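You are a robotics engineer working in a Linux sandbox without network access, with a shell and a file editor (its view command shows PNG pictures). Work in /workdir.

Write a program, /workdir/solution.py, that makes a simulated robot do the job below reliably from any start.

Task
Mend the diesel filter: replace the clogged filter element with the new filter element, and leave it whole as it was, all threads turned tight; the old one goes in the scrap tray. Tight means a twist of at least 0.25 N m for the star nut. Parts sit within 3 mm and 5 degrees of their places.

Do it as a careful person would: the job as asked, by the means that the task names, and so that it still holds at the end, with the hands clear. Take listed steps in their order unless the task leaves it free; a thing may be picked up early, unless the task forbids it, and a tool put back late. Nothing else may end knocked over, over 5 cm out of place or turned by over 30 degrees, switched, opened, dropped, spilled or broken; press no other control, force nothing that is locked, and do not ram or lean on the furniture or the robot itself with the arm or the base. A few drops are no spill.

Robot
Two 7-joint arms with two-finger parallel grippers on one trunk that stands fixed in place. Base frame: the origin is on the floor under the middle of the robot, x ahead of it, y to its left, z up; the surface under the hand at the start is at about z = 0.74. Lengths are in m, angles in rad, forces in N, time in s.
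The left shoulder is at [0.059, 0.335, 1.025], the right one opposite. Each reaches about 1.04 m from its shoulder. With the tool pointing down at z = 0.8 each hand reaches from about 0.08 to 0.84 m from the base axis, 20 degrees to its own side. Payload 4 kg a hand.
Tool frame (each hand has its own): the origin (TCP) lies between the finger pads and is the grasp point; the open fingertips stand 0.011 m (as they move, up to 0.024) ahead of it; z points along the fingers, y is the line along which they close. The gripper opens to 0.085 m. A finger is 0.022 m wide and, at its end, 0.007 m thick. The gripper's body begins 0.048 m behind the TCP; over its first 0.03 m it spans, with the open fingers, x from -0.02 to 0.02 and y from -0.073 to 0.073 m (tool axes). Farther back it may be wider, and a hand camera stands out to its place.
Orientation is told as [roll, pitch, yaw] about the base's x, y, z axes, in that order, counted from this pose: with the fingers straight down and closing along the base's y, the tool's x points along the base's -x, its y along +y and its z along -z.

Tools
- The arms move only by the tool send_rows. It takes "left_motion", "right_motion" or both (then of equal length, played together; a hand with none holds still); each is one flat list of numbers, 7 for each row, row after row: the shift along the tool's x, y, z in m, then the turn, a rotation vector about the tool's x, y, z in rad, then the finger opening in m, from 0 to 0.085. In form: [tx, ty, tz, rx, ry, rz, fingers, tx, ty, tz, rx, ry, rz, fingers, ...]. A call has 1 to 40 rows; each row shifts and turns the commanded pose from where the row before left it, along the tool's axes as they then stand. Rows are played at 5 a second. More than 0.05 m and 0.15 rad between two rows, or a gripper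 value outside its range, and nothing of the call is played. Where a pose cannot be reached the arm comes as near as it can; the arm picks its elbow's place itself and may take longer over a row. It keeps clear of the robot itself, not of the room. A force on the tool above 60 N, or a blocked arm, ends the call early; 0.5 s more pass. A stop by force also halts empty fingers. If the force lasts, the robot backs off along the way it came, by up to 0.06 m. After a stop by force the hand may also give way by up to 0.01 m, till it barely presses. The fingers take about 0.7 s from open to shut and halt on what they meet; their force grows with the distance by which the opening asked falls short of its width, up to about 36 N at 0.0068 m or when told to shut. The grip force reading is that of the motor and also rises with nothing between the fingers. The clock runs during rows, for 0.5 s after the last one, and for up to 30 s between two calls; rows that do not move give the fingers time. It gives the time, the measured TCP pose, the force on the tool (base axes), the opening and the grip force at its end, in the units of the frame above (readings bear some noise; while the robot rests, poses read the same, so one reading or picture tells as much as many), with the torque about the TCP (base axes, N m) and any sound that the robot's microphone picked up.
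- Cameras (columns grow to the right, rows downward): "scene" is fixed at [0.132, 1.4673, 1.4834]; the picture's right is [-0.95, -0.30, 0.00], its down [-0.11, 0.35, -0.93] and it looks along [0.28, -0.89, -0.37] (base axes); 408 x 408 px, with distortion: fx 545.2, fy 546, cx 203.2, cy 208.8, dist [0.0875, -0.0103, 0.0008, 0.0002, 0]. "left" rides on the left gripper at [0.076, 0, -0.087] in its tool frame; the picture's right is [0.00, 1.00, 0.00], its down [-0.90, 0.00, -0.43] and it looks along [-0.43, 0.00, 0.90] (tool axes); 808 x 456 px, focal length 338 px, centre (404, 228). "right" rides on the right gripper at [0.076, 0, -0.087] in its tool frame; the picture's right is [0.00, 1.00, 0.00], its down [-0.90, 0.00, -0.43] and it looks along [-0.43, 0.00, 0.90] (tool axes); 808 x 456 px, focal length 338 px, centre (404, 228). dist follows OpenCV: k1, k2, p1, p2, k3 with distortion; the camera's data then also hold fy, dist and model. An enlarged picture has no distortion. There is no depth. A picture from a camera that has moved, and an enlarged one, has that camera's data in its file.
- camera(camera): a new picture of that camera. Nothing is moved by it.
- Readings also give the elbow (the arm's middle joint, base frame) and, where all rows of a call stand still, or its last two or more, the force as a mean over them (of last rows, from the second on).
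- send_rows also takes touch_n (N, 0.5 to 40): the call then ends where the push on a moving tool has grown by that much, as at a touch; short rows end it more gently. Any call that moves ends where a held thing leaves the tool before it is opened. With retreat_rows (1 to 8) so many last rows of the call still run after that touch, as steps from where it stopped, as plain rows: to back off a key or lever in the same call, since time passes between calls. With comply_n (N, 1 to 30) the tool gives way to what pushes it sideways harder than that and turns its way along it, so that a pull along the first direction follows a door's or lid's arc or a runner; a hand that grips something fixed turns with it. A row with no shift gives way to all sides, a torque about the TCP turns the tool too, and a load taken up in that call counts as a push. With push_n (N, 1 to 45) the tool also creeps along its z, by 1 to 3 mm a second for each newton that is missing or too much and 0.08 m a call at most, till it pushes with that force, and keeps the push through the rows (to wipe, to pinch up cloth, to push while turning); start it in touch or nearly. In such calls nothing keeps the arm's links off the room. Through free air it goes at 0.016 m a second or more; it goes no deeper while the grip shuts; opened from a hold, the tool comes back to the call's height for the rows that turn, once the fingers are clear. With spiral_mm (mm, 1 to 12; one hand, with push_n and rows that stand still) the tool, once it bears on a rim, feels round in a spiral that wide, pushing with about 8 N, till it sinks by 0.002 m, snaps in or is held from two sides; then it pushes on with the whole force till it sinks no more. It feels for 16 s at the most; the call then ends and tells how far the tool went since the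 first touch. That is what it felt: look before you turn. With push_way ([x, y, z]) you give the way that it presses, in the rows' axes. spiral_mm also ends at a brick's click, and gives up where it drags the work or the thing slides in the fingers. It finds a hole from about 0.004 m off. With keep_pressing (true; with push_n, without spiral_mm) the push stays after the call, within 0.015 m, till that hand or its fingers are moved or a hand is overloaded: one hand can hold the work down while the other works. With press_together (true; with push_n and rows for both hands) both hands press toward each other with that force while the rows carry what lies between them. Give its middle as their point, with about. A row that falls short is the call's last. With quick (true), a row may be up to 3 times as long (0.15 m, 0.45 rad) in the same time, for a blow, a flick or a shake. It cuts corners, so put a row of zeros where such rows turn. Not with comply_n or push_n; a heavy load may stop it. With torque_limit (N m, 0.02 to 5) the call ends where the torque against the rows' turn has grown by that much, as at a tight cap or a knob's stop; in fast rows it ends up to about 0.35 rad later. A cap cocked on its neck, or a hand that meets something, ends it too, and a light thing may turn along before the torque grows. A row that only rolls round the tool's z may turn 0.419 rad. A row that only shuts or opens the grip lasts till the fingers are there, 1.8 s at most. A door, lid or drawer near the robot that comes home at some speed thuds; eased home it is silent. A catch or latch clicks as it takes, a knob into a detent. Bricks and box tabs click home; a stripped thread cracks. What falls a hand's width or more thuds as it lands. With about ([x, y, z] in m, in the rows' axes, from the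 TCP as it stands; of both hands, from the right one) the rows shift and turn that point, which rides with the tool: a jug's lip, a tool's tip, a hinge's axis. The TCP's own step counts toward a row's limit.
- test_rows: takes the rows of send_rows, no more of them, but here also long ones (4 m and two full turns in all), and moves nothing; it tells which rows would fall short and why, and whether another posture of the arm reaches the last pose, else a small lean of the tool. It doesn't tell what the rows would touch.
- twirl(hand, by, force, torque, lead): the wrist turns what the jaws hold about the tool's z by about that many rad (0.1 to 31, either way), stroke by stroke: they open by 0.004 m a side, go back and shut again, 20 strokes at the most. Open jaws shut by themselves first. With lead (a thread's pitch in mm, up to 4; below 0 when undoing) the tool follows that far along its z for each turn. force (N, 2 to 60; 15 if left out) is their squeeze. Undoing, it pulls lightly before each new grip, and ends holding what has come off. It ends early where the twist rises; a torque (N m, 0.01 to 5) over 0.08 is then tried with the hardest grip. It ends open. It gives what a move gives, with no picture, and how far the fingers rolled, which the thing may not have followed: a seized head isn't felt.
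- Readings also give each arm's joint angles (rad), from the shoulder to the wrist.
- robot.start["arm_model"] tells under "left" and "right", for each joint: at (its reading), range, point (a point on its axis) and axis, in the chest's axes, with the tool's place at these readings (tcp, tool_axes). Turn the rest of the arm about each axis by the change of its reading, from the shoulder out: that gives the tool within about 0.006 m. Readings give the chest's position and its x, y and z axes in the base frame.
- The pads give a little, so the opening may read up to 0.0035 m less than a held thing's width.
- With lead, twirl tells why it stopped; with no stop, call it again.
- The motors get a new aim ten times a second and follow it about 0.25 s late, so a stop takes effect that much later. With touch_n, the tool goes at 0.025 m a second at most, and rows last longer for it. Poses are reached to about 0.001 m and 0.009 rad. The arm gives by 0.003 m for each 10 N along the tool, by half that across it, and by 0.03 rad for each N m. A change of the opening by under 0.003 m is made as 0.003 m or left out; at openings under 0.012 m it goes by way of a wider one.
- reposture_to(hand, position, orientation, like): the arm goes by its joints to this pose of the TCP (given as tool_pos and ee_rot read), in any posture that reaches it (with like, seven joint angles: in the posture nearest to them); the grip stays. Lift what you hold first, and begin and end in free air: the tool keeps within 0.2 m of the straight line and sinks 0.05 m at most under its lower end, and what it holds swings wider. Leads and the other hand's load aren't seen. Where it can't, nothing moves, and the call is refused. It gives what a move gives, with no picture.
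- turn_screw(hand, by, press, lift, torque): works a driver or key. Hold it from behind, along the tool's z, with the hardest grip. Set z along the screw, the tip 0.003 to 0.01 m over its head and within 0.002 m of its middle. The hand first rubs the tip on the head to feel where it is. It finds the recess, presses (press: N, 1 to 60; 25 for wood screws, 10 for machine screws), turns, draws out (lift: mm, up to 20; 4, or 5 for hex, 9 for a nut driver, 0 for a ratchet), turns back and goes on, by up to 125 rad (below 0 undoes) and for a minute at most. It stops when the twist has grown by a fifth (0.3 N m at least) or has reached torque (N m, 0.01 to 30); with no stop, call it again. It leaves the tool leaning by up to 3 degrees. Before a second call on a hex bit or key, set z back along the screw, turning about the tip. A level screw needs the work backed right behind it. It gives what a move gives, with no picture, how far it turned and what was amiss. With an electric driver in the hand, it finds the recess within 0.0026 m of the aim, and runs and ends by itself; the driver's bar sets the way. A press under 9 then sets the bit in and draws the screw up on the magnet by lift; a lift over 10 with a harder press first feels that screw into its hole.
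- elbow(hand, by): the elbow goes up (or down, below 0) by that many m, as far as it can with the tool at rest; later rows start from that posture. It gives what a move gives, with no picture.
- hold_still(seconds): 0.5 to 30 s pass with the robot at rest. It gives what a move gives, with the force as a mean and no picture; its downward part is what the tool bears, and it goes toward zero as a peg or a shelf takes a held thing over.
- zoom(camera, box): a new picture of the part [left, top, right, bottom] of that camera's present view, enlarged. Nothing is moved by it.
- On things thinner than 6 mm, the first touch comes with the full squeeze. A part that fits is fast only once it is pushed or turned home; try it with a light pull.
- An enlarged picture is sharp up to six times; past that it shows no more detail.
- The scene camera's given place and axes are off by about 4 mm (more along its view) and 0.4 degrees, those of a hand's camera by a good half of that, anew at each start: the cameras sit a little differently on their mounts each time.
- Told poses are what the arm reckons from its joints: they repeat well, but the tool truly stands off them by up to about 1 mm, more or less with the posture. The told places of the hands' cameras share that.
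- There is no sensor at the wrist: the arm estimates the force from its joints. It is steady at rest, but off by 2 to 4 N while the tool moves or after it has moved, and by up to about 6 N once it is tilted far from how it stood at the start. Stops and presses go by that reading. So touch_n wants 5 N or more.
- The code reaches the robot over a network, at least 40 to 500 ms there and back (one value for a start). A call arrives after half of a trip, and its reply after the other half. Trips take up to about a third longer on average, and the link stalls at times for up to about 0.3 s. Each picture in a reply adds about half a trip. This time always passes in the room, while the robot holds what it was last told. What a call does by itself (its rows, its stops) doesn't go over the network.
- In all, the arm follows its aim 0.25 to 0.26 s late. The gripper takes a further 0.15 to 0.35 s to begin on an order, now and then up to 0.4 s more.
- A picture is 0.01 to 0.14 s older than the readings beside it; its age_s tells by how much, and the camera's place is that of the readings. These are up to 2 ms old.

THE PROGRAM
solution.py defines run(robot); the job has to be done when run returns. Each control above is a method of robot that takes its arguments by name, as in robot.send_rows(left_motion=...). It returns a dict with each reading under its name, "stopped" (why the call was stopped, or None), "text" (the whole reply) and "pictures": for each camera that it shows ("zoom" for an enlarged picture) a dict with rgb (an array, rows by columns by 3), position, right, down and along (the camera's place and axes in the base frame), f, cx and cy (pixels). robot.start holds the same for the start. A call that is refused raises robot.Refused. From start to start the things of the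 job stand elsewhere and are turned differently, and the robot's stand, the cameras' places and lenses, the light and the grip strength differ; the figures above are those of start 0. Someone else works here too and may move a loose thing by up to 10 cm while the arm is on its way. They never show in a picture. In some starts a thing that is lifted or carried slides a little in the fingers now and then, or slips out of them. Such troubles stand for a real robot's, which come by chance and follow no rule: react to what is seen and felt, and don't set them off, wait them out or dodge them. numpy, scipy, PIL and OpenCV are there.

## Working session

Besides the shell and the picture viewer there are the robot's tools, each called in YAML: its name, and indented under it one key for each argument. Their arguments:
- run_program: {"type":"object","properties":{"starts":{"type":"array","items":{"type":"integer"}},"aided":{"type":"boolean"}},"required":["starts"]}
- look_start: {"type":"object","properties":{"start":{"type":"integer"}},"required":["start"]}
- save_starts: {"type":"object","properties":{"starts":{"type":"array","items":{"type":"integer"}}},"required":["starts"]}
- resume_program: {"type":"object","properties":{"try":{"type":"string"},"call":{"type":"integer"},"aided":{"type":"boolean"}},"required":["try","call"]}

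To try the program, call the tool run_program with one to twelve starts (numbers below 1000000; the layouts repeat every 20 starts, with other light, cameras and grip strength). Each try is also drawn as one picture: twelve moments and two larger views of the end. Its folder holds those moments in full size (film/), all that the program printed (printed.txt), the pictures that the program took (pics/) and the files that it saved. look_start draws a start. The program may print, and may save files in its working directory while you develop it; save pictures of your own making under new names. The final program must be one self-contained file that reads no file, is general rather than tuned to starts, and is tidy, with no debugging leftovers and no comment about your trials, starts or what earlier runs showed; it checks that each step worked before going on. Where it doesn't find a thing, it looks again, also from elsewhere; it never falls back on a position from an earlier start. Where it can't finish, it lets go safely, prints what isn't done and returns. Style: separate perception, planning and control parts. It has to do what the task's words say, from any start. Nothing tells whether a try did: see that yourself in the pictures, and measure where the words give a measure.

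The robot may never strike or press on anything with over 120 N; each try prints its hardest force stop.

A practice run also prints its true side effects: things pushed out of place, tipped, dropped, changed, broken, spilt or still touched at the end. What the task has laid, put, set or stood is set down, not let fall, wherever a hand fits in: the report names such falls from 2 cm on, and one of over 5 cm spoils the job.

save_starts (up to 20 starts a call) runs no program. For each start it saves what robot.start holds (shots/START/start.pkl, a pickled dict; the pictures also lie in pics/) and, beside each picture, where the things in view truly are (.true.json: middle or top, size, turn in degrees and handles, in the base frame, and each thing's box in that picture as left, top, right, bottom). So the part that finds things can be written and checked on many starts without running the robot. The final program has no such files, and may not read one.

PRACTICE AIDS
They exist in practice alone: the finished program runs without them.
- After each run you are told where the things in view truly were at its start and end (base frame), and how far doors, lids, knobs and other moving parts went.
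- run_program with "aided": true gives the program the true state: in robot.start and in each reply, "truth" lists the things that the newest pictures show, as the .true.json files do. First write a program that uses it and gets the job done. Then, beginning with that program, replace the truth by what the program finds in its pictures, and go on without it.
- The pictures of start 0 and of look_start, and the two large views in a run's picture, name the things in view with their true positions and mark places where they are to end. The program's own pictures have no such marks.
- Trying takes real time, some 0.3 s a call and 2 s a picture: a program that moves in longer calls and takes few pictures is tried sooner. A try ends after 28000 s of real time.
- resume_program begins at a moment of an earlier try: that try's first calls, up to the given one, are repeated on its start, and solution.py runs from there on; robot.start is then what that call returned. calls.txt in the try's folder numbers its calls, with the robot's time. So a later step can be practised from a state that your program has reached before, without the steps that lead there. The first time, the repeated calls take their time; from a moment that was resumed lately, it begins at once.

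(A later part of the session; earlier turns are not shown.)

```bash
cd /workdir; cat src/c_perception.py
```

```text
# ======================================================================================
# Perception
# ======================================================================================

@dataclass
class Body:
    """A shape at a pose; `slack` is how far a fit may shift and turn it (0 holds it fixed)."""
    shape: Shape
    pose: Pose
    slack: tuple = (0,) * 6


class View:
    """A picture and its camera. For a hand camera, `tool` and `opening` place the fingers,
    and `mount` is the camera's shift and turn from its told place, in the tool's axes."""

    def __init__(self, picture, tool=None, opening=0.0, mount=np.zeros(6)):
        self.rgb = cv2.GaussianBlur(picture["rgb"].astype(np.float32), (0, 0), 0.8)
        self.told = Pose(picture["position"], np.column_stack([picture[k] for k in ("right", "down", "along")]))
        self.focal = picture["f"]
        self.centre = np.array([picture["cx"], picture["cy"]])
        self.tool = tool
        self.set_mount(mount)
        self.clear = np.zeros(self.rgb.shape[:2], np.uint8)
        self.clear[3:-3, 3:-3] = 1
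        if tool is not None:
            for corners in finger_blocks(opening):
                outline = cv2.convexHull(self.project(tool.to_world(corners)).astype(np.int32))
                cv2.fillConvexPoly(self.clear, outline, 0)

    def camera_with(self, mount):
        if self.tool is None:
            return self.told
        return self.told.nudged((np.reshape(mount, (2, 3)) @ self.tool.R.T).ravel())

    def set_mount(self, mount):
        self.mount = np.array(mount)
        self.camera = self.camera_with(mount)

    def project(self, points, camera=None):
        local = (camera or self.camera).to_local(points)
        return local[..., :2] / np.maximum(local[..., 2:], 0.01) * self.focal + self.centre

    def pixel_size(self, point):
        return float(np.linalg.norm(point - self.camera.p)) / self.focal

    def shows(self, pixels):
        return sample(self.clear, pixels, cv2.INTER_NEAREST) > 0

    def normals(self, points, tangents):
        along = unit(self.project(points + 0.1 * MM * tangents) - self.project(points))
        return np.stack([-along[..., 1], along[..., 0]], -1)

    def nearest_edges(self, pixels, normals, reach):
        """Offset along each normal to the likeliest edge within `reach` pixels, and its contrast."""
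        steps = np.arange(-np.ceil(reach) - 1.5, np.ceil(reach) + 1.6, 0.5)
        colours = sample(self.rgb, pixels[:, None] + steps[:, None] * normals[:, None])
        contrast = np.linalg.norm(colours[:, 2:] - colours[:, :-2], axis=2) / (colours[:, 1:-1].mean(2) + 40)
        before, middle, after = contrast[:, :-2], contrast[:, 1:-1], contrast[:, 2:]
        steps = steps[2:-2]
        merit = (middle >= before) * (middle > after) * middle / (middle + 0.1) * np.exp(-(steps / reach) ** 2)
        best = np.arange(len(pixels)), merit.argmax(1)
        bend = np.minimum(before[best] - 2 * middle[best] + after[best], -1e-6)
        offsets = steps[best[1]] + np.clip(0.25 * (before[best] - after[best]) / bend, -0.5, 0.5)
        return offsets, middle[best] * (merit[best] > 0)

    def edge_directions(self, blur):
        """Per pixel, the doubled angle of the edge normal as a vector, long for clear edges."""
        smooth = cv2.GaussianBlur(self.rgb, (0, 0), max(0.4, 0.4 * blur))
        dx, dy = (cv2.Sobel(smooth, -1, *order) / (8 * (smooth.mean(2, keepdims=True) + 40))
                  for order in ((1, 0), (0, 1)))
        doubled = np.dstack([(dx * dx - dy * dy).sum(2), (2 * dx * dy).sum(2)])
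        doubled /= np.linalg.norm(doubled, axis=2, keepdims=True) + 0.06 ** 2
        return cv2.GaussianBlur(doubled * self.clear[..., None], (0, 0), 0.7 * blur)


def sample(image, pixels, how=cv2.INTER_LINEAR):
    """The image's values at any array of (column, row) places; 0 outside."""
    places = np.asarray(pixels, np.float32).reshape(-1, 2)
    padded = np.pad(places, ((0, 512 - len(places) % 512), (0, 0))).reshape(-1, 512, 2)
    values = cv2.remap(image, padded, None, how).reshape(-1, *image.shape[2:])
    return values[:len(places)].reshape(np.shape(pixels)[:-1] + image.shape[2:])


def finger_blocks(opening):
    """Corners, in the tool's frame, of the blocks that enclose the fingers and their links."""
    pad = opening / 2 / MM
    tip = 8 + 13 * np.sqrt(max(0.0, 1 - (opening / 0.086) ** 2))
    sections = np.array([(tip + 1, 12, pad - 1, pad + 9), (tip - 12, 13, pad - 1, pad + 16),
                         (tip - 36, 14, pad - 1, pad + 20), (tip - 38, 21, pad - 6, pad + 25),
                         (-55, 22, 0, 75)])
    for side in (1, -1):
        for pair in zip(sections, sections[1:]):
            yield MM * np.array([(x, side * y, z) for z, half, *span in pair for x in (-half, half) for y in span])


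def in_sight(points, view, screens):
    """Which points the picture shows, with these bodies in the way."""
    seen = view.shows(view.project(points))
    for screen in screens:
        seen &= ~screen.shape.hides(screen.pose.to_local(points), screen.pose.to_local(view.camera.p), 1.5 * MM)
    return seen


def facing_edges(body, view):
    """The body's edge points and tangents that it doesn't itself hide, in the base frame."""
    eye = body.pose.to_local(view.camera.p)
    points, tangents = body.shape.edges(eye)
    free = ~body.shape.hides(points, eye, -0.5 * MM)
    return body.pose.to_world(points[free]), tangents[free] @ body.pose.R.T


def facing_patch(part, pose, view):
    """The points for reading the part's colour that it doesn't itself hide, in the base frame."""
    return pose.to_world(part.patch[~part.shape.hides(part.patch, pose.to_local(view.camera.p), -3 * MM)])


def match_edges(body, view, screens, reach):
    """Pairs the body's visible edge points with edges of the picture up to `reach` away."""
    points, tangents = facing_edges(body, view)
    seen = in_sight(points, view, screens)
    points, normals = points[seen], view.normals(points[seen], tangents[seen])
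    pixels = view.project(points)
    offsets, contrast = view.nearest_edges(pixels, normals, max(2.0, reach / view.pixel_size(body.pose.p)))
    return body.pose.to_local(points), normals, np.sum(pixels * normals, 1) + offsets, offsets, contrast


def fit(bodies, views, screens=(), reaches=(2 * MM, MM, 0.6 * MM), mount_slack=(0,) * 6):
    """Moves the bodies, and the camera's mount if it has slack, onto the pictures' edges."""
    starts = [body.pose for body in bodies]
    mount = views[0].mount
    slack = np.array([body.slack for body in bodies] + [mount_slack], float)

    def changes(scaled):
        change = np.zeros_like(slack)
        change[slack > 0] = scaled * slack[slack > 0]
        return change

    def misfit(scaled):
        change = changes(scaled)
        errors = []
        for index, view, (points, normals, found, _, contrast) in matches:
            pixels = view.project(starts[index].nudged(change[index]).to_world(points),
                                  view.camera_with(mount + change[-1]))
            error = np.sum(pixels * normals, 1) - found
            errors.append(np.sign(error) * np.sqrt(np.log1p((error / softness) ** 2)) * contrast / (contrast + 0.1))
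        return np.concatenate(errors + [scaled])

    scaled = np.zeros(np.count_nonzero(slack))
    for reach in reaches:
        softness = max(0.7, 0.4 * reach / views[0].pixel_size(starts[0].p))
        matches = [(index, view, match_edges(body, view, [*screens, *bodies[:index], *bodies[index + 1:]], reach))
                   for index, body in enumerate(bodies) for view in views]
        scaled = least_squares(misfit, scaled, x_scale="jac", ftol=1e-4, max_nfev=15).x
        change = changes(scaled)
        for body, start, step in zip(bodies, starts, change):
            body.pose = start.nudged(step)
        for view in views:
            view.set_mount(mount + change[-1])


def support(body, view, screens=()):
    """The share of the body's visible edge that the picture confirms, and the share visible."""
    _, _, _, offsets, contrast = match_edges(body, view, screens, MM)
    close = abs(offsets) < max(1.0, 0.35 * MM / view.pixel_size(body.pose.p))
    confirmed = np.sum(close * np.clip(contrast / 0.06 - 0.5, 0, 1))
    return confirmed / max(len(offsets), 20), len(offsets) / max(len(facing_edges(body, view)[0]), 1)


class Palette:
    """Tells the colours of the job apart by their tint against that of the wooden board."""

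    RANGES = {"wood": (-0.08, 0.25, -0.25, 0.3), "brass": (-0.35, -0.06, -0.6, -0.03),
              "dark": (-0.3, -0.08, 0.14, 0.45), "green": (-2, -0.35, -0.4, 0.3),
              "blue": (-2, -0.3, 0.45, 2), "red": (0.4, 3, -0.2, 0.6)}

    def __init__(self):
        self.wood = np.array([0.2, -0.37])

    @staticmethod
    def tint(colours):
        return np.log((colours[..., ::2] + 4) / (colours[..., 1:2] + 4))

    def adapt(self, view, board):
        pixels = view.project(board.to_world(BOARD.patch))
        self.wood = np.median(self.tint(sample(view.rgb, pixels[view.shows(pixels)])), 0)

    def mask(self, colour, view):
        """Where the picture has this colour. Brass also counts where it glares."""
        red, blue = np.moveaxis(self.tint(view.rgb) - self.wood, -1, 0)
        low_red, high_red, low_blue, high_blue = self.RANGES[colour]
        within = (low_red < red) & (red < high_red) & (low_blue < blue) & (blue < high_blue)
        glare = view.rgb[..., :2].min(-1) > min(235, 1.7 * np.median(view.rgb[..., 1]))
        return np.float32(within | glare if colour == "brass" else within & ~glare) * view.clear


class Finder:
    """Finds parts in one picture, in which the bodies `screens` may hide them."""

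    def __init__(self, view, palette, screens=()):
        self.view, self.screens = view, list(screens)
        self.mask = cache(lambda colour: palette.mask(colour, view))
        self.directions = cache(view.edge_directions)

    def locate(self, part, guess, radius, spread=0.0, lean=0.0):
        """The part's pose within `radius` and `spread` (of yaw) of the guess, or None."""
        spread = min(spread, part.period / 2)
        found = []
        for pose in self._candidates(part, guess, radius, spread, 4 if radius > 20 * MM else 1):
            body = Body(part.shape, pose, (10 * MM, 10 * MM, 3 * MM, lean, lean, 0.2 if part.period else 0))
            fit([body], [self.view], self.screens)
            found.append(body.pose)
        return self.best(part, found)

    def best(self, part, poses):
        """Of these poses (or None), the one that the picture confirms best; None if it confirms none."""
        merits = [(self.merit(part, pose), pose) for pose in poses if pose is not None]
        merit, pose = max(merits, key=lambda entry: entry[0], default=(0, None))
        return pose if merit > 0 else None

    def merit(self, part, pose):
        """How well the picture confirms the part at this pose; 0 where it doesn't."""
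        confirmed, visible = support(Body(part.shape, pose), self.view, self.screens)
        points = facing_patch(part, pose, self.view)
        points = points[in_sight(points, self.view, self.screens)]
        coloured = np.sum(sample(self.mask(part.colour), self.view.project(points))) / max(len(points), 3)
        sure = confirmed > part.least_support and visible > part.least_visible and coloured > 0.45
        return confirmed * np.sqrt(visible) * sure

    def _candidates(self, part, guess, radius, spread, count):
        """The best poses of a grid search by colour and edge direction, narrowed step by step."""
        pixel = self.view.pixel_size(guess.p)
        step = max(min(radius / 20, part.radius / 8), min(1.5 * pixel, radius / 4))
        run = np.arange(-round(radius / step), round(radius / step) + 1) * step
        x, y = np.meshgrid(run, run)
        cells = guess.p + np.dstack([x, y, 0 * x])[np.hypot(x, y) <= radius + step / 2]
        turns = min(7, int(np.ceil(spread * part.radius / max(step, 2 * MM))))
        axes = [rotation(yaw * UP) @ guess.R for yaw in np.linspace(-spread, spread, 2 * turns + 1)]
        directions = self.directions(max(round(step / pixel), 1))
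        scores = np.array([self._scores(part, Pose(guess.p, R), cells, directions) for R in axes])
        for _ in range(count):
            turn, cell = np.unravel_index(scores.argmax(), scores.shape)
            if scores[turn, cell] <= 0:
                return
            pose = Pose(cells[cell], axes[turn])
            scores[max(turn - 2, 0):turn + 3, np.linalg.norm(cells - pose.p, axis=1) < max(3 * step, 10 * MM)] = 0
            if step > 1.6 * pixel:
                yield from self._candidates(part, pose, 3 * step, 1.2 * spread / max(turns, 1), 1)
            else:
                yield pose

    def _scores(self, part, pose, cells, directions):
        view, shifts = self.view, (cells - pose.p)[:, None]
        patch_points = facing_patch(part, pose, view)[::1 + len(part.patch) // 24] + shifts
        colour = sample(self.mask(part.colour), view.project(patch_points)).mean(1)
        likely = colour > min(0.4, 0.6 * colour.max())
        points, tangents = facing_edges(Body(part.shape, pose), view)
        stride = 1 + len(points) // 100
        points = points[::stride] + shifts[likely]
        x, y = np.moveaxis(view.normals(points, tangents[::stride]), -1, 0)
        found = sample(directions, view.project(points))
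        scores = np.zeros(len(cells))
        scores[likely] = np.mean(found[..., 0] * (x * x - y * y) + found[..., 1] * 2 * x * y, 1) + 0.15 * colour[likely]
        return scores

    def locate_held(self, part, guess, closing_axis):
        """The pose of a part in the fingers, which may have swung about their closing axis."""
        middle = part.grip_height * UP
        for swing in (0, 0.1, -0.1, 0.2, -0.2, 0.35, -0.35):
            axes = rotation(swing * closing_axis) @ guess.R
            pose = self.locate(part, Pose(guess.to_world(middle) - axes @ middle, axes), 8 * MM, 0.3, lean=0.1)
            if pose is None:
                continue
            if np.linalg.norm(pose.R[:, 2] - guess.R[:, 2]) * part.height < 0.8 * MM:
                unswung = rotation(np.cross(pose.R[:, 2], guess.R[:, 2])) @ pose.R
                return self.locate(part, Pose(pose.p, unswung), 2 * MM) or pose
            return pose
        return None

    def share(self, colour, points):
        """For each row of points: how many of them show, and how many show this colour (as shares)."""
        seen = in_sight(points.reshape(-1, 3), self.view, self.screens).reshape(points.shape[:-1])
        return seen.mean(-1), np.mean(seen * sample(self.mask(colour), self.view.project(points)), -1)


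class Eye:
    """The hand camera of an arm."""

    def __init__(self, robot, arm):
        self.robot, self.arm = robot, arm
        self.palette = Palette()
        self.mount = np.zeros(6)
        self.first = View(robot.start["pictures"][arm.side], arm.pose, arm.width)
        self.in_tool = arm.pose.inverse() @ self.first.told

    def look(self, screens=(), close_on=None):
        """A Finder for a new picture: the whole one, or one enlarged on the body `close_on`."""
        box = self._box_round(close_on) if close_on else None
        if box:
            picture = self.robot.zoom(camera=self.arm.side, box=box)["pictures"]["zoom"]
        else:
            picture = self.robot.camera(camera=self.arm.side)["pictures"][self.arm.side]
        return Finder(View(picture, self.arm.pose, self.arm.width, self.mount), self.palette, screens)

    def _box_round(self, body):
        size = np.array(self.first.rgb.shape[1::-1])
        pixels = self.first.project(body.pose.to_world(body.shape.loops[:, :3]), self.arm.pose @ self.in_tool)
        low, high = np.clip(pixels.min(0) - 25, 0, size), np.clip(pixels.max(0) + 25, 0, size)
        share = max(np.max((high - low) / size), 0.45)
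        if share > 0.9:
            return None
        corner = np.clip((low + high - share * size) / 2, 0, (1 - share) * size)
        return [int(value) for value in (*corner, *(corner + share * size))]

    def calibrate(self, sightings, mounted, foot_height):
        """Sets the camera's mount from (finder, filter pose) pairs taken with the wrist turned
        differently, and gives the filter's pose. Only the true mount lets them all agree."""
        views = [finder.view for finder, _ in sightings]
        middle = at_height(np.mean([pose.p for _, pose in sightings], 0), foot_height)
        shift = np.mean([(middle - pose.p) @ finder.view.tool.R for finder, pose in sightings], 0)
        for view in views:
            view.set_mount(np.r_[shift, 0, 0, 0])
        mount_slack = (3 * MM,) * 3 + (0.004,) * 3
        standing = (5 * MM, 5 * MM, 0.2 * MM, 0, 0, 0.1)
        bodies = [Body(assembly(mounted).shape, Pose(middle, sightings[0][1].R), standing)]
        fit(bodies, views, reaches=np.array([4, 2.5, 1.5, 1]) * MM, mount_slack=mount_slack)
        nut = Finder(views[-1], self.palette).locate(NUT, bodies[0].pose.shifted(NUT.seat * UP), 6 * MM, TURN)
        if nut is not None:
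            bodies = [Body(assembly(mounted[:-1]).shape, bodies[0].pose, standing),
                      Body(NUT.shape, Pose(at_height(nut.p, foot_height + NUT.seat), nut.R), standing)]
            fit(bodies, views, mount_slack=mount_slack)
        self.mount = views[0].mount
        self.first.set_mount(self.mount)
        return bodies[0].pose
```

```bash
cd /workdir; cat src/d_planning.py src/e_control.py
```

```text
# ======================================================================================
# Planning
# ======================================================================================

BENCH_HEIGHT = 0.74
SHOULDERS = {"left": np.array([0.059, 0.335, 1.025]), "right": np.array([0.059, -0.335, 1.025])}
WRIST_BEHIND_TCP = 0.31
WRIST_REACH = (0.31, 0.715)     # least and greatest distance of the wrist from the shoulder
YAW_RANGE = (0.35, 5.95)        # the left tool's yaw, counted from its heading, that the last joint allows
TRAY_TILT = 0.55                # the tray lies beyond the reach of an upright hand
STUD_CLEARANCE = 7 * MM
FULL_OPENING = 85 * MM


class Scene:
    """What is known of the bench: the filter, the parts mounted on it, and the loose things."""

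    def __init__(self, filter_pose):
        self.filter = filter_pose
        self.mounted = [OLD_ELEMENT, PLATE, DOME, NUT]
        self.board = None
        self.places = {part: self.seat(part) for part in self.mounted}
        self.taken_spots = []

    @property
    def stud_tip(self):
        return self.filter.p + BOWL.height * UP

    def seat(self, part):
        return Pose(self.filter.p + part.seat * UP)

    def move_filter(self, pose):
        self.filter = pose.at_height(self.filter.p[2])
        for part in self.mounted:
            self.places[part] = Pose(at_height(pose.p, self.places[part].p[2]), self.places[part].R)

    def remove(self, part):
        self.places.pop(part, None)
        if part in self.mounted:
            self.mounted.remove(part)

    def record(self, part, pose):
        self.remove(part)
        self.places[part] = pose
        if flat_distance(pose.p, self.filter.p) < 12 * MM:
            self.mounted.append(part)

    def is_seated(self, part):
        return part in self.mounted and abs(self.places[part].p[2] - self.seat(part).p[2]) < 2.2 * MM

    def loose(self, but=None):
        return [(part, pose) for part, pose in self.places.items() if part not in self.mounted and part is not but]

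    def screens(self, but=None):
        """The bodies that can hide the part `but` from a camera."""
        bodies = [Body(part.shape, pose) for part, pose in self.loose(but)]
        if but is not BOWL:
            bodies.append(Body(assembly([part for part in self.mounted if part is not but]).shape, self.filter))
        return bodies

    def posts(self, but, but_at=None):
        """Rows of (x, y, radius, top) for upright cylinders that enclose all things but one.
        The filter is left out where that one is on it."""
        posts = [(*pose.p[:2], part.radius, pose.p[2] + part.height) for part, pose in self.loose(but)]
        if but_at is None or flat_distance(but_at, self.filter.p) > 12 * MM:
            x, y, z = self.filter.p
            posts += [(x, y, DOME.radius, z + NUT.seat + NUT.height)]
            posts += [(*self.filter.to_world(point)[:2], radius, z + top) for point, radius, top in BOWL_POSTS]
        return np.array(posts + [(*spot[:2], 30 * MM, spot[2] + 0.09) for spot in self.taken_spots]).reshape(-1, 4)

    def inside_board(self, points):
        """How far each point lies inside the board's edge; below 0 outside it."""
        return np.min(BOARD.shape.loops[:, :2].max(0) - abs(self.board.to_local(points)[..., :2]), -1)

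    def in_tray(self, point):
        return bool(np.all(abs(self.places[TRAY].to_local(point)[:2]) < TRAY.shape.loops[:, :2].max(0) - 15 * MM))


def heading(point, side="left"):
    return float(np.arctan2(*(point - SHOULDERS[side])[1::-1]))


def within_reach(tool):
    """The tool's pose, drawn level towards or away from the left shoulder as far as reach demands."""
    wrist = tool.p - WRIST_BEHIND_TCP * tool.R[:, 2] - SHOULDERS["left"]
    level = at_height(wrist, 0)
    limits = np.sqrt(np.maximum(np.square(WRIST_REACH) - wrist[2] ** 2, 0.25 ** 2))
    return tool.shifted(unit(level) * np.clip(np.linalg.norm(level), *limits) - level)


def easy_yaw(point):
    """The yaw that leaves the last joint in the middle of its range."""
    return heading(point) + TURN / 2


def viewpoints(point):
    """Poses from which the hand camera overlooks this place and its surroundings."""
    for turn, height in ((0.0, 1.08), (-1.5, 1.03), (1.5, 1.03)):
        yield within_reach(Pose.of_tool(at_height(point, height), easy_yaw(point) + turn))


def sweep_points():
    """Places whose surroundings together cover the bench in front of the robot."""
    return [np.array([x, y, BENCH_HEIGHT]) for x, y in ((0.5, 0.1), (0.45, 0.4), (0.7, 0.2), (0.5, -0.2))]


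def calibration_poses(scene):
    for turn, sideways, height in ((2.1, 0.02, 0.975), (0.0, -0.02, 0.995), (-2.1, 0.02, 0.975)):
        tool = Pose.of_tool(at_height(scene.filter.p, height), easy_yaw(scene.filter.p) + turn)
        yield within_reach(tool.shifted(sideways * tool.R[:, 1]))


def aside_pose(scene, right_yaw, right_point):
    """Where the right hand waits, with its wrist a little farther from its stop."""
    point = np.array([0.28, np.clip(scene.filter.p[1] - 0.42, -0.55, -0.25), 1.15])
    twist = right_yaw - heading(right_point, "right") + TURN / 2
    return Pose.of_tool(point, heading(point, "right") - TURN / 2 + np.clip(twist, -2.4, 2.4))


def open_width(part):
    return min(part.grip_width + 22 * MM, FULL_OPENING)


def grasp_pose(part, pose, yaw):
    """The tool's pose for holding the part, at about this yaw."""
    point = pose.p + part.grip_height * UP
    if part is NUT:
        yaw = nearest_angle(pose.yaw - TURN / 4, yaw, TURN / 10)
        lobe_side = np.cos(5 * (yaw + TURN / 4 - pose.yaw))
        point = point + lobe_side * NUT_OFF_CENTRE * np.array([-np.sin(yaw), np.cos(yaw), 0])
    return Pose.of_tool(point, yaw, TRAY_TILT if part is OLD_ELEMENT else 0.0)


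def pose_in_hand(part, pose, tool):
    """Where the part comes to lie in the tool's frame when the pads close on it."""
    local = tool.inverse() @ pose
    axes = rotation(np.cross(local.R[:, 2], unit(local.R[:, 2] * [1, 0, 1]))) @ local.R
    across = np.sign(local.p[1]) * NUT_OFF_CENTRE if part is NUT else 0.0
    return Pose([local.p[0], across, local.p[2]], axes)


def hand_clearance(tool, opening, posts):
    """The least gap between the hand, taken as a set of balls, and the posts."""
    finger = opening / 2 + 5 * MM
    balls = np.array([(0, side * y, z, r) for side in (1, -1) for y, z, r in
                      ((finger, 0.008, 0.013), (finger + 0.008, -0.02, 0.018), (0.05, -0.06, 0.026))]
                     + [(0, 0, -0.1, 0.05), (0.08, 0, -0.095, 0.035)])
    centres = tool.to_world(balls[:, :3])[:, None]
    beside = np.linalg.norm(centres[..., :2] - posts[:, :2], axis=-1) - posts[:, 2]
    above = centres[..., 2] - posts[:, 3]
    return float(np.min(np.hypot(np.maximum(beside, 0), np.maximum(above, 0)) - balls[:, 3:], initial=1.0))


def choose_yaw(scene, part, pose, wanted_turn=0.0):
    """The yaw at which the hand holds the part at this pose with room about it, and that room."""
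    if part is OLD_ELEMENT:
        turns = np.array([0.5 - TURN / 2])
    else:
        turns = np.clip(wanted_turn + np.linspace(-5.4, 5.4, 55), -2.7, 2.7)
    yaws, posts = easy_yaw(pose.p) + turns, scene.posts(but=part, but_at=pose.p)
    gaps = np.array([hand_clearance(grasp_pose(part, pose, yaw), open_width(part), posts) for yaw in yaws])
    best = np.argmax(np.minimum(gaps, 20 * MM) - 2 * MM * abs(turns - wanted_turn))
    return yaws[best], gaps[best]


def carrying_pose(part, in_hand, foot, yaw):
    """The tool's pose that has the held part stand upright with its foot at this point."""
    axes = Pose.of_tool(foot, yaw, TRAY_TILT if part is OLD_ELEMENT else 0.0).R
    axis = axes @ in_hand.R[:, 2]
    axes = rotation(unit(np.cross(axis, UP)) * np.arccos(np.clip(axis[2], -1, 1))) @ axes
    return Pose(foot - axes @ in_hand.p, axes)


def parking_spot(scene, part, overview):
    """A level place of bare wood near the filter, clear of all things; None if none is in sight."""
    x, y = np.meshgrid(*[np.arange(-0.4, 0.41, 0.01)] * 2)
    spots = at_height(scene.filter.p, BENCH_HEIGHT) + np.column_stack([x.ravel(), y.ravel(), 0 * x.ravel()])
    inside = scene.inside_board(spots)
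    spots[inside > 0, 2] += BOARD.height
    reach = np.linalg.norm((spots - SHOULDERS["left"])[:, :2], axis=1)
    tray = scene.places[TRAY].p
    way_to_tray = tray + 0.13 * unit(SHOULDERS["left"] - tray)
    posts = np.vstack([scene.posts(but=part), [*way_to_tray[:2], 0.05, 0]])
    gap = np.min(np.linalg.norm(spots[:, None, :2] - posts[:, :2], axis=-1) - posts[:, 2], 1) - part.radius
    usable = ((gap > 30 * MM) & (abs(inside) > part.radius + 20 * MM) & (reach > 0.33)
              & (reach < max(flat_distance(scene.filter.p, SHOULDERS["left"]), 0.55)))
    usable[usable] = overview.share("wood", spots[usable, None] + patch((15, 30, 45), 0))[1] > 0.9
    merit = np.minimum(gap, 65 * MM) - 0.5 * np.linalg.norm((spots - scene.filter.p)[:, :2], axis=1)
    return spots[usable][merit[usable].argmax()] if usable.any() else None


def scrap_spot(scene):
    tray = at_height(scene.places[TRAY].p, BENCH_HEIGHT + BOARD.height + TRAY_FLOOR)
    return tray + 12 * MM * unit(at_height(SHOULDERS["left"] - tray, 0))


# ======================================================================================
# Control
# ======================================================================================

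class Setback(Exception):
    """A step didn't work, and may be tried again."""


class Unfinished(Exception):
    """The job can't go on."""


class Arm:
    """Moves one arm by rows, and keeps track of the pose that it was last told (`aim`)."""

    ROW_DECIMALS = 4    # the robot rounds each row to this many
    ROW_TURN = 0.14
    ROW_ROLL = 0.41

    def __init__(self, robot, side):
        self.robot, self.side = robot, side
        self.reading = robot.start
        self.aim = self.pose
        self.opening = min(self.width, FULL_OPENING)

    def _read(self, name):
        return self.reading[f"{self.side}_{name}"]

    @property
    def pose(self):
        return Pose(self._read("tool_pos"), Rotation.from_euler("xyz", self._read("ee_rot")).as_matrix() @ TOOL_DOWN)

    @property
    def width(self):
        return self._read("width")

    @property
    def twist(self):
        """The torque about the vertical that resists a clockwise turn."""
        return self._read("moment")[2]

    @property
    def yaw(self):
        """The aim's yaw, with whole turns counted as the last joint is wound."""
        return nearest_angle(self.aim.yaw, self._yaw_at(self.aim.p, self._read("joint angles")[-1]))

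    @property
    def turn(self):
        """How far the wrist is turned from the middle of its range."""
        return self.yaw - self._yaw_at(self.aim.p, 0.0)

    def _yaw_at(self, point, last_joint):
        return heading(point, self.side) + (TURN / 2 - last_joint) * (1 if self.side == "left" else -1)

    def _play(self, poses, **options):
        """Plays a row for each pose. Tells whether the touch or twist asked for stopped them."""
        pivot = Pose(options.get("about", (0.0, 0.0, 0.0)))
        for first in range(0, len(poses), 40):
            aim, motion = self.aim, []
            for pose in poses[first:first + 40]:
                step = (aim @ pivot).inverse() @ pose @ pivot
                row = np.round([*step.p, *rotation_vector(step.R)], self.ROW_DECIMALS)
                aim = aim @ pivot @ Pose(row[:3], rotation(row[3:])) @ pivot.inverse()
                motion += [*row.tolist(), float(self.opening)]
            self.reading = self.robot.send_rows(**{f"{self.side}_motion": motion}, **options)
            stopped = self.reading["stopped"] or ""
            fell_short = "out of reach" in self.reading["text"]
            self.aim = self.pose if stopped or fell_short or "push_n" in options else aim
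            if "left the tool" in stopped:
                raise Setback("a part slipped out of the fingers")
            if fell_short or "its limit" in stopped or (stopped and not options):
                raise Setback("the arm was blocked" if stopped else "a pose was out of reach")
            if stopped:
                return True
        return False

    def _line(self, start, start_yaw, target, step):
        """Poses along the straight line to the target, turning the way that the wrist can."""
        turn = nearest_angle(target.yaw, start_yaw if self._keeps_yaw(start, target) else self._yaw_at(target.p, 0.0))
        turn -= start_yaw
        start_lean = rotation(-start_yaw * UP) @ start.R
        lean = rotation_vector(start_lean.T @ rotation(-target.yaw * UP) @ target.R)
        shift = target.p - start.p
        count = int(np.ceil(max(np.linalg.norm(shift) / step, (abs(turn) + np.linalg.norm(lean)) / self.ROW_TURN, 1)))
        return [Pose(start.p + share * shift,
                     rotation((start_yaw + share * turn) * UP) @ start_lean @ rotation(share * lean))
                for share in np.arange(1, count + 1) / count], start_yaw + turn

    @staticmethod
    def _keeps_yaw(start, target):
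        return abs(nearest_angle(target.yaw - start.yaw, 0)) < 0.1

    def move(self, *corners, step=0.025):
        """Goes through these poses along straight lines, and comes to rest at the last one."""
        poses, start, yaw = [], self.aim, self.yaw
        for corner in corners:
            line, yaw = self._line(start, yaw, corner, step)
            poses += line + [corner] * bool(corner is corners[-1] or corner.p[2] > start.p[2] + 5 * MM)
            start = corner
        self._play(poses)
        if np.linalg.norm(self.pose.p - self.aim.p) > 4 * MM:
            self.aim = self.pose

    def feel(self, target, force, step=4 * MM):
        """Goes slowly towards the target till it meets this force. Tells whether it did."""
        return self._play(self._line(self.aim, self.yaw, target, step)[0], touch_n=force)

    def rise_to(self, height):
        if self.aim.p[2] < height - MM:
            self.move(self.aim.at_height(height))

    def travel(self, target, safe_height, step=0.03):
        """Goes up, across at the safe height or above, and down to the target."""
        corners = []
        if flat_distance(self.aim.p, target.p) > 15 * MM or abs(nearest_angle(target.yaw - self.yaw, 0)) > 0.5:
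            corners = [within_reach(pose.at_height(safe_height))
                       for pose in (self.aim, target) if pose.p[2] < safe_height - MM]
        self.move(*corners, target, step=step)

    def set_fingers(self, opening):
        if abs(opening - self.opening) > MM:
            self.opening = opening
            self._play([self.aim])

    def roll(self, angle, pivot, advance=0.0, step=ROW_ROLL, **options):
        """Turns about the tool's z through the pivot (clockwise from above), advancing along it."""
        pivot = np.round(pivot, self.ROW_DECIMALS)
        count = int(np.ceil(abs(angle) / step))
        return self._play([self.aim @ Pose.upright(pivot + share * advance * UP, share * angle) @ Pose(-pivot)
                           for share in np.arange(1, count + 1) / count], about=pivot.tolist(), **options)

    def feel_for_hole(self):
        self._play([self.aim] * 2, push_n=7, spiral_mm=3)

    def wait(self, seconds):
        self.reading = self.robot.hold_still(seconds=seconds)
```

```bash
cd /workdir; cat src/f_job.py
```

```text
# ======================================================================================
# The job
# ======================================================================================

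ATTEMPTS = 6
HOVER = 60 * MM
TOUCH = 6.0             # N
STROKE = 0.8 * TURN     # of the wrist, between two grips of the nut
WANTED_TWIST = 0.45     # N m; tight is 0.25, and the reading is coarse


class Mender:
    """Takes the filter apart, changes its element and puts it together, checking each step."""

    def __init__(self, robot):
        self.robot = robot
        self.arm, self.spare_arm = Arm(robot, "left"), Arm(robot, "right")
        self.eye = Eye(robot, self.arm)
        self.scene = None
        self.overviews = [Finder(self.eye.first, self.eye.palette)]
        self.held, self.in_hand = None, None

    def steps(self):
        return [("find the filter, the new element and the tray", self.survey),
                ("take off the star nut", lambda: self.take_off(NUT)),
                ("take off the dome", lambda: self.take_off(DOME)),
                ("take off the pressure plate with its spring", lambda: self.take_off(PLATE)),
                ("put the clogged element in the scrap tray", self.scrap),
                ("fit the new element", lambda: self.put_on(NEW_ELEMENT)),
                ("fit the pressure plate with its spring", lambda: self.put_on(PLATE)),
                ("fit the dome", lambda: self.put_on(DOME)),
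                ("screw the star nut tight", self.fasten),
                ("check that the clogged element is still in the tray", self.scrap)]

    def attempt(self, step):
        """Does a step, and begins it anew after a setback."""
        for _ in range(ATTEMPTS):
            try:
                return step()
            except Setback as setback:
                reason = setback
                print(f"Trying again: {reason}.")
                self.regroup()
        raise Unfinished(reason)

    def regroup(self):
        """Gets the hand clear after a setback. A part that is still held stays in it."""
        part, tool = self.held, self.arm.pose
        if part is not None and self.grips(part):
            self.arm.rise_to(min(tool.p[2] + 0.2, self.safe_height))
            return
        self.held = None
        self.arm.set_fingers(85 * MM)
        self.arm.wait(1.0)
        self.arm.rise_to(min(tool.p[2] + 0.08, 0.97))
        if part is not None:
            self.search(part, (tool @ self.in_hand).p)

    def withdraw(self):
        """Sets down what is held, if that can be done, and takes the hand up and back."""
        try:
            if self.held is not None and self.grips(self.held):
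                self.arm.rise_to(self.safe_height)
                self.attempt(self.park)
        finally:
            if self.held is not None and self.grips(self.held):
                self.arm.feel(-0.25, TOUCH)
            self.held = None
            self.arm.set_fingers(85 * MM)
            self.arm.rise_to(0.98)
            self.arm.move(within_reach(Pose(at_height(self.arm.aim.p, 1.1), self.arm.aim.R)))

    # ---- Looking ---------------------------------------------------------------------

    def look(self, part, close_on=None):
        """A Finder for a new picture in which to seek the part, enlarged round a pose if given."""
        screens = self.scene.screens(but=part) if self.scene else []
        if self.held not in (None, part):
            screens.append(Body(self.held.shape, self.arm.pose @ self.in_hand))
        return self.eye.look(screens, close_on and Body(part.shape, close_on))

    def glance(self, part, pose, radius=12 * MM):
        """Seeks the part close to this pose and records it. Gives its pose, or None."""
        found = self.look(part, pose).locate(part, pose, radius, TURN)
        if found is not None:
            self.scene.record(part, found)
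        return found

    def detect(self, finder, part, near, radius):
        """The part's pose anywhere in the picture that it can stand: on the stud, board or bench."""
        levels = [BENCH_HEIGHT, BENCH_HEIGHT + BOARD.height]
        found = [finder.locate(part, Pose(at_height(near, z)), radius, TURN) for z in levels]
        if part.seat and flat_distance(near, self.scene.filter.p) < radius:
            for lift in np.arange(0, BOWL.height - part.seat, 7.5 * MM):
                pose = finder.locate(part, self.scene.seat(part).shifted(lift * UP), 4 * MM, TURN)
                if pose is not None and flat_distance(pose.p, self.scene.filter.p) < 4 * MM:
                    found.append(pose)
        return finder.best(part, found)

    def tour(self, near):
        """Takes the camera to one viewpoint after another: round this place, then over the bench."""
        for point in ([] if near is None else [near]) + sweep_points():
            for tool in viewpoints(point):
                if self.held is not None:
                    tool = within_reach(Pose(tool.p, rotation((tool.yaw - self.arm.aim.yaw) * UP) @ self.arm.aim.R))
                self.arm.travel(tool, self.safe_height)
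                yield point

    def search(self, part, near):
        """Looks for a part from elsewhere, and records it."""
        for point in self.tour(near):
            pose = self.detect(self.look(part), part, point, 0.25)
            if pose is not None:
                return self.scene.record(part, pose)
        raise Unfinished(f"the {part.name} was not found standing upright")

    def sight(self, part):
        """Updates a part's pose: from where the hand is if it can, else from elsewhere."""
        known = self.scene.places[part]
        if self.glance(part, known) is None:
            pose = self.detect(self.look(part), part, known.p, 0.14)
            if pose is None:
                return self.search(part, known.p)
            self.scene.record(part, pose)

    def sight_filter(self):
        """Updates the filter's pose. Tells whether it still stood about where it was."""
        whole, known = assembly(self.scene.mounted), self.scene.filter
        pose = self.look(BOWL, known).locate(whole, known, 12 * MM, 0.2)
        pose = pose or self.look(BOWL).locate(whole, known, 0.14, TURN)
        if pose is None:
            for point in self.tour(known.p):
                pose = self.look(BOWL).locate(whole, Pose(at_height(point, known.p[2])), 0.25, TURN)
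                if pose is not None:
                    self.scene.move_filter(pose)
                    return False
            raise Unfinished("the filter was not found")
        self.scene.move_filter(pose)
        return flat_distance(pose.p, known.p) < 12 * MM

    def sight_held(self):
        """Measures how the held part lies in the fingers."""
        tool = self.arm.pose
        guess = tool @ self.in_hand
        finder = self.eye.look(close_on=Body(self.held.shape, guess))
        pose = finder.locate_held(self.held, guess, tool.R[:, 1])
        if pose is not None:
            self.in_hand = tool.inverse() @ pose
        elif not self.grips(self.held):
            raise Setback(f"the {self.held.name} is no longer in the fingers")

    def survey(self):
        if self.scene is None:
            self.scene = Scene(self.find_filter())
            right = self.spare_arm
            right.move(aside_pose(self.scene, right.yaw, right.aim.p))
        scene, whole, sightings = self.scene, assembly(self.scene.mounted), []
        for tool in calibration_poses(scene):
            self.arm.travel(tool, self.safe_height)
            finder = self.look(BOWL, scene.filter)
            pose = finder.locate(whole, scene.filter, 25 * MM, 0.1)
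            if pose is None:
                self.sight_filter()
                raise Setback("the filter wasn't where it was seen")
            sightings.append((finder, pose))
        scene.move_filter(self.eye.calibrate(sightings, scene.mounted, BENCH_HEIGHT + BOARD.height))
        self.find_board()
        for part in (NEW_ELEMENT, TRAY):
            self.overviews[0].screens = scene.screens(but=part)
            pose = self.detect(self.overviews[0], part, scene.filter.p, 0.42)
            if pose is None:
                self.search(part, scene.filter.p)
            else:
                scene.record(part, pose)

    def find_filter(self):
        whole, height = assembly([OLD_ELEMENT, PLATE, DOME, NUT]), BENCH_HEIGHT + BOARD.height
        pose = self.overviews[0].locate(whole, Pose(at_height(sweep_points()[0], height)), 0.45, TURN)
        if pose is not None:
            return Pose(at_height(pose.p, height), pose.R)
        for point in self.tour(None):
            pose = self.look(BOWL).locate(whole, Pose(at_height(point, height)), 0.3, TURN)
            if pose is not None:
                return Pose(at_height(pose.p, height), pose.R)
        raise Unfinished("the filter was not found")

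    def find_board(self):
        guess = Pose(at_height(self.scene.filter.p, BENCH_HEIGHT), self.scene.filter.R)
        for finder in self.each_overview():
            self.scene.board = finder.locate(BOARD, guess, 0.18, 0.08)
            if self.scene.board is not None:
                return self.eye.palette.adapt(finder.view, self.scene.board)
        raise Unfinished("the board under the filter was not found")

    def each_overview(self):
        """The overviews at hand, then new ones for as long as more are asked for."""
        yield from list(self.overviews)
        for _ in self.tour(self.scene.filter.p):
            self.overviews.append(self.look(BOARD))
            yield self.overviews[-1]

    # ---- Picking up and setting down -------------------------------------------------

    @property
    def safe_height(self):
        """The height of the TCP at which the hand and its load pass over the filter."""
        if self.held is None:
            return 0.97
        load = -(self.arm.aim.R @ self.in_hand.p)[2]
        return max(self.scene.stud_tip[2] + STUD_CLEARANCE + load, 0.96)

    @property
    def foot(self):
        return self.arm.pose.to_world(self.in_hand.p)

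    def grips(self, part):
        return self.arm.opening == 0 and abs(self.arm.width - part.grip_width) < 4 * MM

    def hover_over(self, part, yaw=None):
        """Brings the open hand above the part, following it if it was moved. Gives the grasp's yaw."""
        for _ in range(ATTEMPTS):
            expected = self.scene.places[part]
            grasp_yaw = choose_yaw(self.scene, part, expected) if yaw is None else yaw
            above = grasp_pose(part, expected, grasp_yaw).shifted(HOVER * UP)
            self.arm.travel(Pose(at_height(above.p, min(above.p[2], 0.98)), above.R), self.safe_height)
            self.arm.set_fingers(open_width(part))
            self.sight(part)
            pose = self.scene.places[part]
            if flat_distance(pose.p, self.arm.aim.p) < 12 * MM and abs(pose.p[2] - expected.p[2]) < 10 * MM:
                return grasp_yaw
        raise Setback(f"the hand didn't get above the {part.name}")

    def lower_round(self, part, yaw):
        """From above the part, lowers the open fingers round it."""
        tool = grasp_pose(part, self.scene.places[part], yaw)
        self.arm.move(Pose(at_height(tool.p, min(self.arm.aim.p[2], tool.p[2] + 45 * MM)), tool.R), 0.015)
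        if not self.lower_to(tool.p[2], 3 * MM):
            raise Setback(f"the fingers met something on the way to the {part.name}")

    def lower_to(self, height, allowance, force=TOUCH):
        """Lowers the TCP gently to this height. Tells whether it got to within the allowance."""
        for _ in range(4):
            before = self.arm.pose.p[2]
            touched = self.arm.feel(height - self.arm.aim.p[2], force)
            reached = self.arm.pose.p[2]
            if not touched or reached < height + allowance:
                return True
            if before - reached < 1.5 * MM:
                break
        return False

    def close_on(self, part, yaw):
        """With the fingers round the part, centres them by a last look and shuts them."""
        pose = self.glance(part, self.scene.places[part], 8 * MM)
        if pose is None:
            raise Setback(f"the {part.name} isn't between the fingers")
        self.arm.settle(grasp_pose(part, pose, yaw), tolerance=0.5 * MM if part in self.scene.mounted else MM)
        self.arm.set_fingers(0.0)
        if not self.grips(part):
            raise Setback(f"the fingers didn't get hold of the {part.name}")
        self.held, self.in_hand = part, pose_in_hand(part, pose, self.arm.pose)

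    def pick(self, part):
        """Takes the part from wherever it is, and lifts it clear."""
        if self.held is part and part not in self.scene.mounted:
            return
        self.release()
        yaw = self.hover_over(part)
        on_stud = part in self.scene.mounted
        if on_stud and part is NUT:
            self.unscrew()
        else:
            self.lower_round(part, yaw)
            self.close_on(part, yaw)
        self.scene.remove(part)
        if on_stud:
            self.draw_off_stud()
        else:
            self.arm.move(self.arm.aim.shifted(0.09 * UP), 0.015)
        if not self.grips(part):
            raise Setback(f"the {part.name} didn't come up with the hand")

    def draw_off_stud(self):
        for _ in range(3):
            rest = self.scene.stud_tip[2] + STUD_CLEARANCE - self.foot[2]
            if not self.arm.feel(rest, 2 * TOUCH, step=5 * MM):
                return
        self.scene.record(self.held, self.arm.pose @ self.in_hand)
        self.release()
        raise Setback("a part stuck on the stud")

    def release(self):
        if self.held is not None:
            self.arm.set_fingers(open_width(self.held))
            self.held = None

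    def carry(self, foot, yaw):
        """Brings the held part, upright, to where its foot is at this point."""
        self.arm.travel(carrying_pose(self.held, self.in_hand, foot, yaw), self.safe_height, 0.025)

    def set_down(self, spot, yaw):
        """From above the spot, stands the held part on it. Tells whether the way was free."""
        part = self.held
        self.sight_held()
        self.carry(at_height(spot, self.foot[2]), yaw)
        touch_height = self.arm.pose.p[2] - self.foot[2] + spot[2]
        if not self.lower_to(touch_height - 15 * MM, 21 * MM):
            return False
        self.scene.record(part, Pose.upright(self.foot, (self.arm.pose @ self.in_hand).yaw))
        self.release()
        self.arm.move(self.arm.aim.shifted(-HOVER * self.arm.aim.R[:, 2]), 0.02, rest=1)
        return True

    def park(self):
        part = self.held
        if part is None:
            return
        spots = (parking_spot(self.scene, part, self.overviews) for _ in self.each_overview())
        spot = next((spot for spot in spots if spot is not None), None)
        if spot is None:
            raise Unfinished(f"no free place was seen for the {part.name}")
        yaw = choose_yaw(self.scene, part, Pose(spot))
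        self.carry(spot + 0.1 * UP, yaw)
        if not self.set_down(spot, yaw):
            self.scene.taken_spots.append(spot)
            raise Setback(f"something was in the way of the {part.name}")
        self.sight(part)

    def take_off(self, part):
        if part in self.scene.mounted or self.held is part:
            self.pick(part)
            self.park()

    def scrap(self):
        """Stands the clogged element in the tray, unless it is seen there."""
        scene = self.scene
        if self.held is None:
            self.arm.travel(next(viewpoints(scene.places[TRAY].p)), self.safe_height)
            self.sight(TRAY)
            if OLD_ELEMENT not in scene.mounted and self.is_scrapped():
                return
        self.pick(OLD_ELEMENT)
        for _ in range(2):
            spot = scrap_spot(scene)
            self.carry(spot + 0.1 * UP, heading(spot) + 0.5)
            self.sight(TRAY)
            if flat_distance(scrap_spot(scene), self.foot) < 15 * MM:
                break
        spot = scrap_spot(scene)
        if not self.set_down(spot, heading(spot) + 0.5):
            raise Setback("something was in the way over the tray")
        if not self.is_scrapped():
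            raise Setback("the clogged element isn't in the tray")

    def is_scrapped(self):
        self.sight(OLD_ELEMENT)
        return self.scene.in_tray(self.scene.places[OLD_ELEMENT].p)

    # ---- Putting parts on the stud ---------------------------------------------------

    def bring_over_stud(self, yaw):
        """Carries the held part to the filter, stopping short for a clear look at the stud."""
        for _ in range(ATTEMPTS):
            tool = carrying_pose(self.held, self.in_hand, self.scene.stud_tip + STUD_CLEARANCE * UP, yaw)
            self.arm.travel(within_reach(tool.shifted(-45 * MM * tool.R[:, 0])), self.safe_height, 0.025)
            if self.sight_filter():
                return
        raise Setback("the filter wasn't found at rest")

    def start_on_stud(self, part, yaw):
        """Lowers the held part until the stud's tip has entered its hole."""
        for trial in range(4):
            self.bring_over_stud(easy_yaw(self.scene.filter.p))
            self.sight_held()
            tip = self.scene.stud_tip
            self.carry(tip + STUD_CLEARANCE * UP, yaw)
            meeting = tip - part.mouth * UP
            poised = carrying_pose(part, self.in_hand, meeting + 4 * MM * UP, yaw)
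            if part.mouth and not self.lower_to(poised.p[2], 3 * MM):
                self.arm.rise_to(self.safe_height)
                continue
            self.arm.settle(poised, self.in_hand.p + part.mouth * self.in_hand.R[:, 2], 0.3 * MM)
            depth = 1.7 * MM if part is NUT else 8 * MM
            self.arm.feel(-14 * MM, TOUCH - 1, step=2 * MM)
            if trial and self.foot[2] > meeting[2] - depth:
                self.arm.feel_for_hole()
            if self.foot[2] <= meeting[2] - depth:
                return
            self.arm.rise_to(self.safe_height)
        raise Setback(f"the {part.name} didn't go on the stud")

    def put_on(self, part):
        scene = self.scene
        if not scene.is_seated(part):
            self.pick(part)
            self.start_on_stud(part, easy_yaw(scene.filter.p))
            seated = self.arm.pose.p[2] - self.foot[2] + scene.seat(part).p[2]
            palm_over_stud = scene.stud_tip[2] - 45 * MM
            if not self.lower_to(max(seated - 5 * MM, palm_over_stud), 10 * MM):
                raise Setback(f"the {part.name} stuck on the stud")
            scene.record(part, scene.seat(part))
            self.release()
            self.arm.move(Pose(at_height(self.arm.aim.p, 0.965), self.arm.aim.R), 0.02, rest=1)
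            self.sight(part)
        if not scene.is_seated(part):
            raise Setback(f"the {part.name} isn't down on its seat")
        if part is PLATE:
            self.check_spring()

    def check_spring(self):
        pose = self.scene.places[PLATE]
        seen, brass = self.look(PLATE, pose).share("brass", pose.to_world(SPRING_COIL))
        if brass > 0.8 * seen > 0:
            raise Unfinished("the spring isn't on the pressure plate")

    # ---- The star nut ----------------------------------------------------------------

    def grip_nut(self, end):
        """Grips the nut on the stud, with the wrist near its least (0) or greatest (1) yaw."""
        yaw = heading(self.scene.filter.p) + YAW_RANGE[end] + (1 - 2 * end) * TURN / 20
        if self.held is NUT:
            pivot = self.in_hand.p * [1, 1, 0]
            self.release()
            self.arm.roll(round((self.arm.yaw - yaw) / NUT.period) * NUT.period, pivot)
        else:
            self.lower_round(NUT, self.hover_over(NUT, yaw))
        self.close_on(NUT, yaw)

    def turn_nut(self, angle, press=0.0, **options):
        """Turns the held nut along its thread, clockwise above 0. Tells whether its twist rose."""
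        if press:
            self.arm.move(self.arm.aim.shifted(-press * UP))
        rose = self.arm.roll(angle, self.in_hand.p * [1, 1, 0], NUT_PITCH * angle / TURN, **options)
        self.scene.places[NUT] = Pose.upright(self.foot, (self.arm.pose @ self.in_hand).yaw)
        return rose

    def unscrew(self):
        """Turns the nut until it comes off with a light pull, and ends holding it."""
        scene = self.scene
        for _ in range(14):
            self.grip_nut(0)
            risen = scene.places[NUT].p[2] - scene.seat(NUT).p[2]
            self.turn_nut(-STROKE)
            if risen + NUT_PITCH * STROKE / TURN > NUT_TRAVEL - MM:
                at_rest = self.arm.aim
                if not self.arm.feel(7 * MM, TOUCH - 1, step=1.5 * MM):
                    return
                self.arm.move(at_rest)
        raise Unfinished("the star nut didn't come off")

    def fasten(self):
        scene = self.scene
        if NUT not in scene.mounted:
            self.pick(NUT)
            self.start_on_stud(NUT, heading(scene.filter.p) + YAW_RANGE[1] - TURN / 20)
            scene.record(NUT, self.arm.pose @ self.in_hand)
        else:
            self.grip_nut(1)
        for _ in range(16):
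            if self.screw_stroke():
                break
            self.grip_nut(1)
        else:
            raise Unfinished("the star nut didn't get tight")
        self.release()
        self.arm.move(self.arm.aim.shifted(45 * MM * UP), 0.015, rest=1)
        self.sight(NUT)
        if not scene.is_seated(NUT):
            raise Unfinished("the star nut is tight before it is down on the dome")

    def screw_stroke(self):
        """One clockwise stroke of the wrist. Tells whether it left the nut tight."""
        scene = self.scene
        last_yaw = heading(scene.filter.p) + YAW_RANGE[0]
        starting = scene.places[NUT].p[2] - scene.seat(NUT).p[2] > NUT_TRAVEL - 1.5 * MM
        press = 2 * MM if starting else 0.0
        while self.arm.yaw - last_yaw > 0.2:
            if not self.turn_nut(min(self.arm.yaw - last_yaw, STROKE), press, torque_limit=0.3):
                return False
            press = 0.0
            if self.tighten(last_yaw):
                return True
        return False

    def tighten(self, last_yaw):
        """Turns on in small steps while the twist rises. Tells whether it reached the wanted twist."""
        for step in range(14):
            if self.arm.yaw - last_yaw < 0.05:
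                return False
            self.turn_nut(0.05, press=2 * MM * (step == 0))
            twist = self.arm.twist()
            if twist > WANTED_TWIST + 0.1:
                return True
            if step >= 4 and twist < 0.25:
                self.arm.move(self.arm.aim.shifted(2 * MM * UP))
                return False
        raise Unfinished("the twist of the star nut doesn't rise")


def run(robot):
    mender = Mender(robot)
    steps = mender.steps()
    try:
        while steps:
            mender.attempt(steps[0][1])
            steps.pop(0)
        print("The filter is mended.")
    except (Unfinished, Setback, robot.Refused) as problem:
        print(f"Stopped: {problem}. Not done: {'; '.join(name for name, _ in steps)}.")
    try:
        mender.withdraw()
    except (Unfinished, Setback, robot.Refused) as problem:
        print(f"The hand may not be clear: {problem}.")
```

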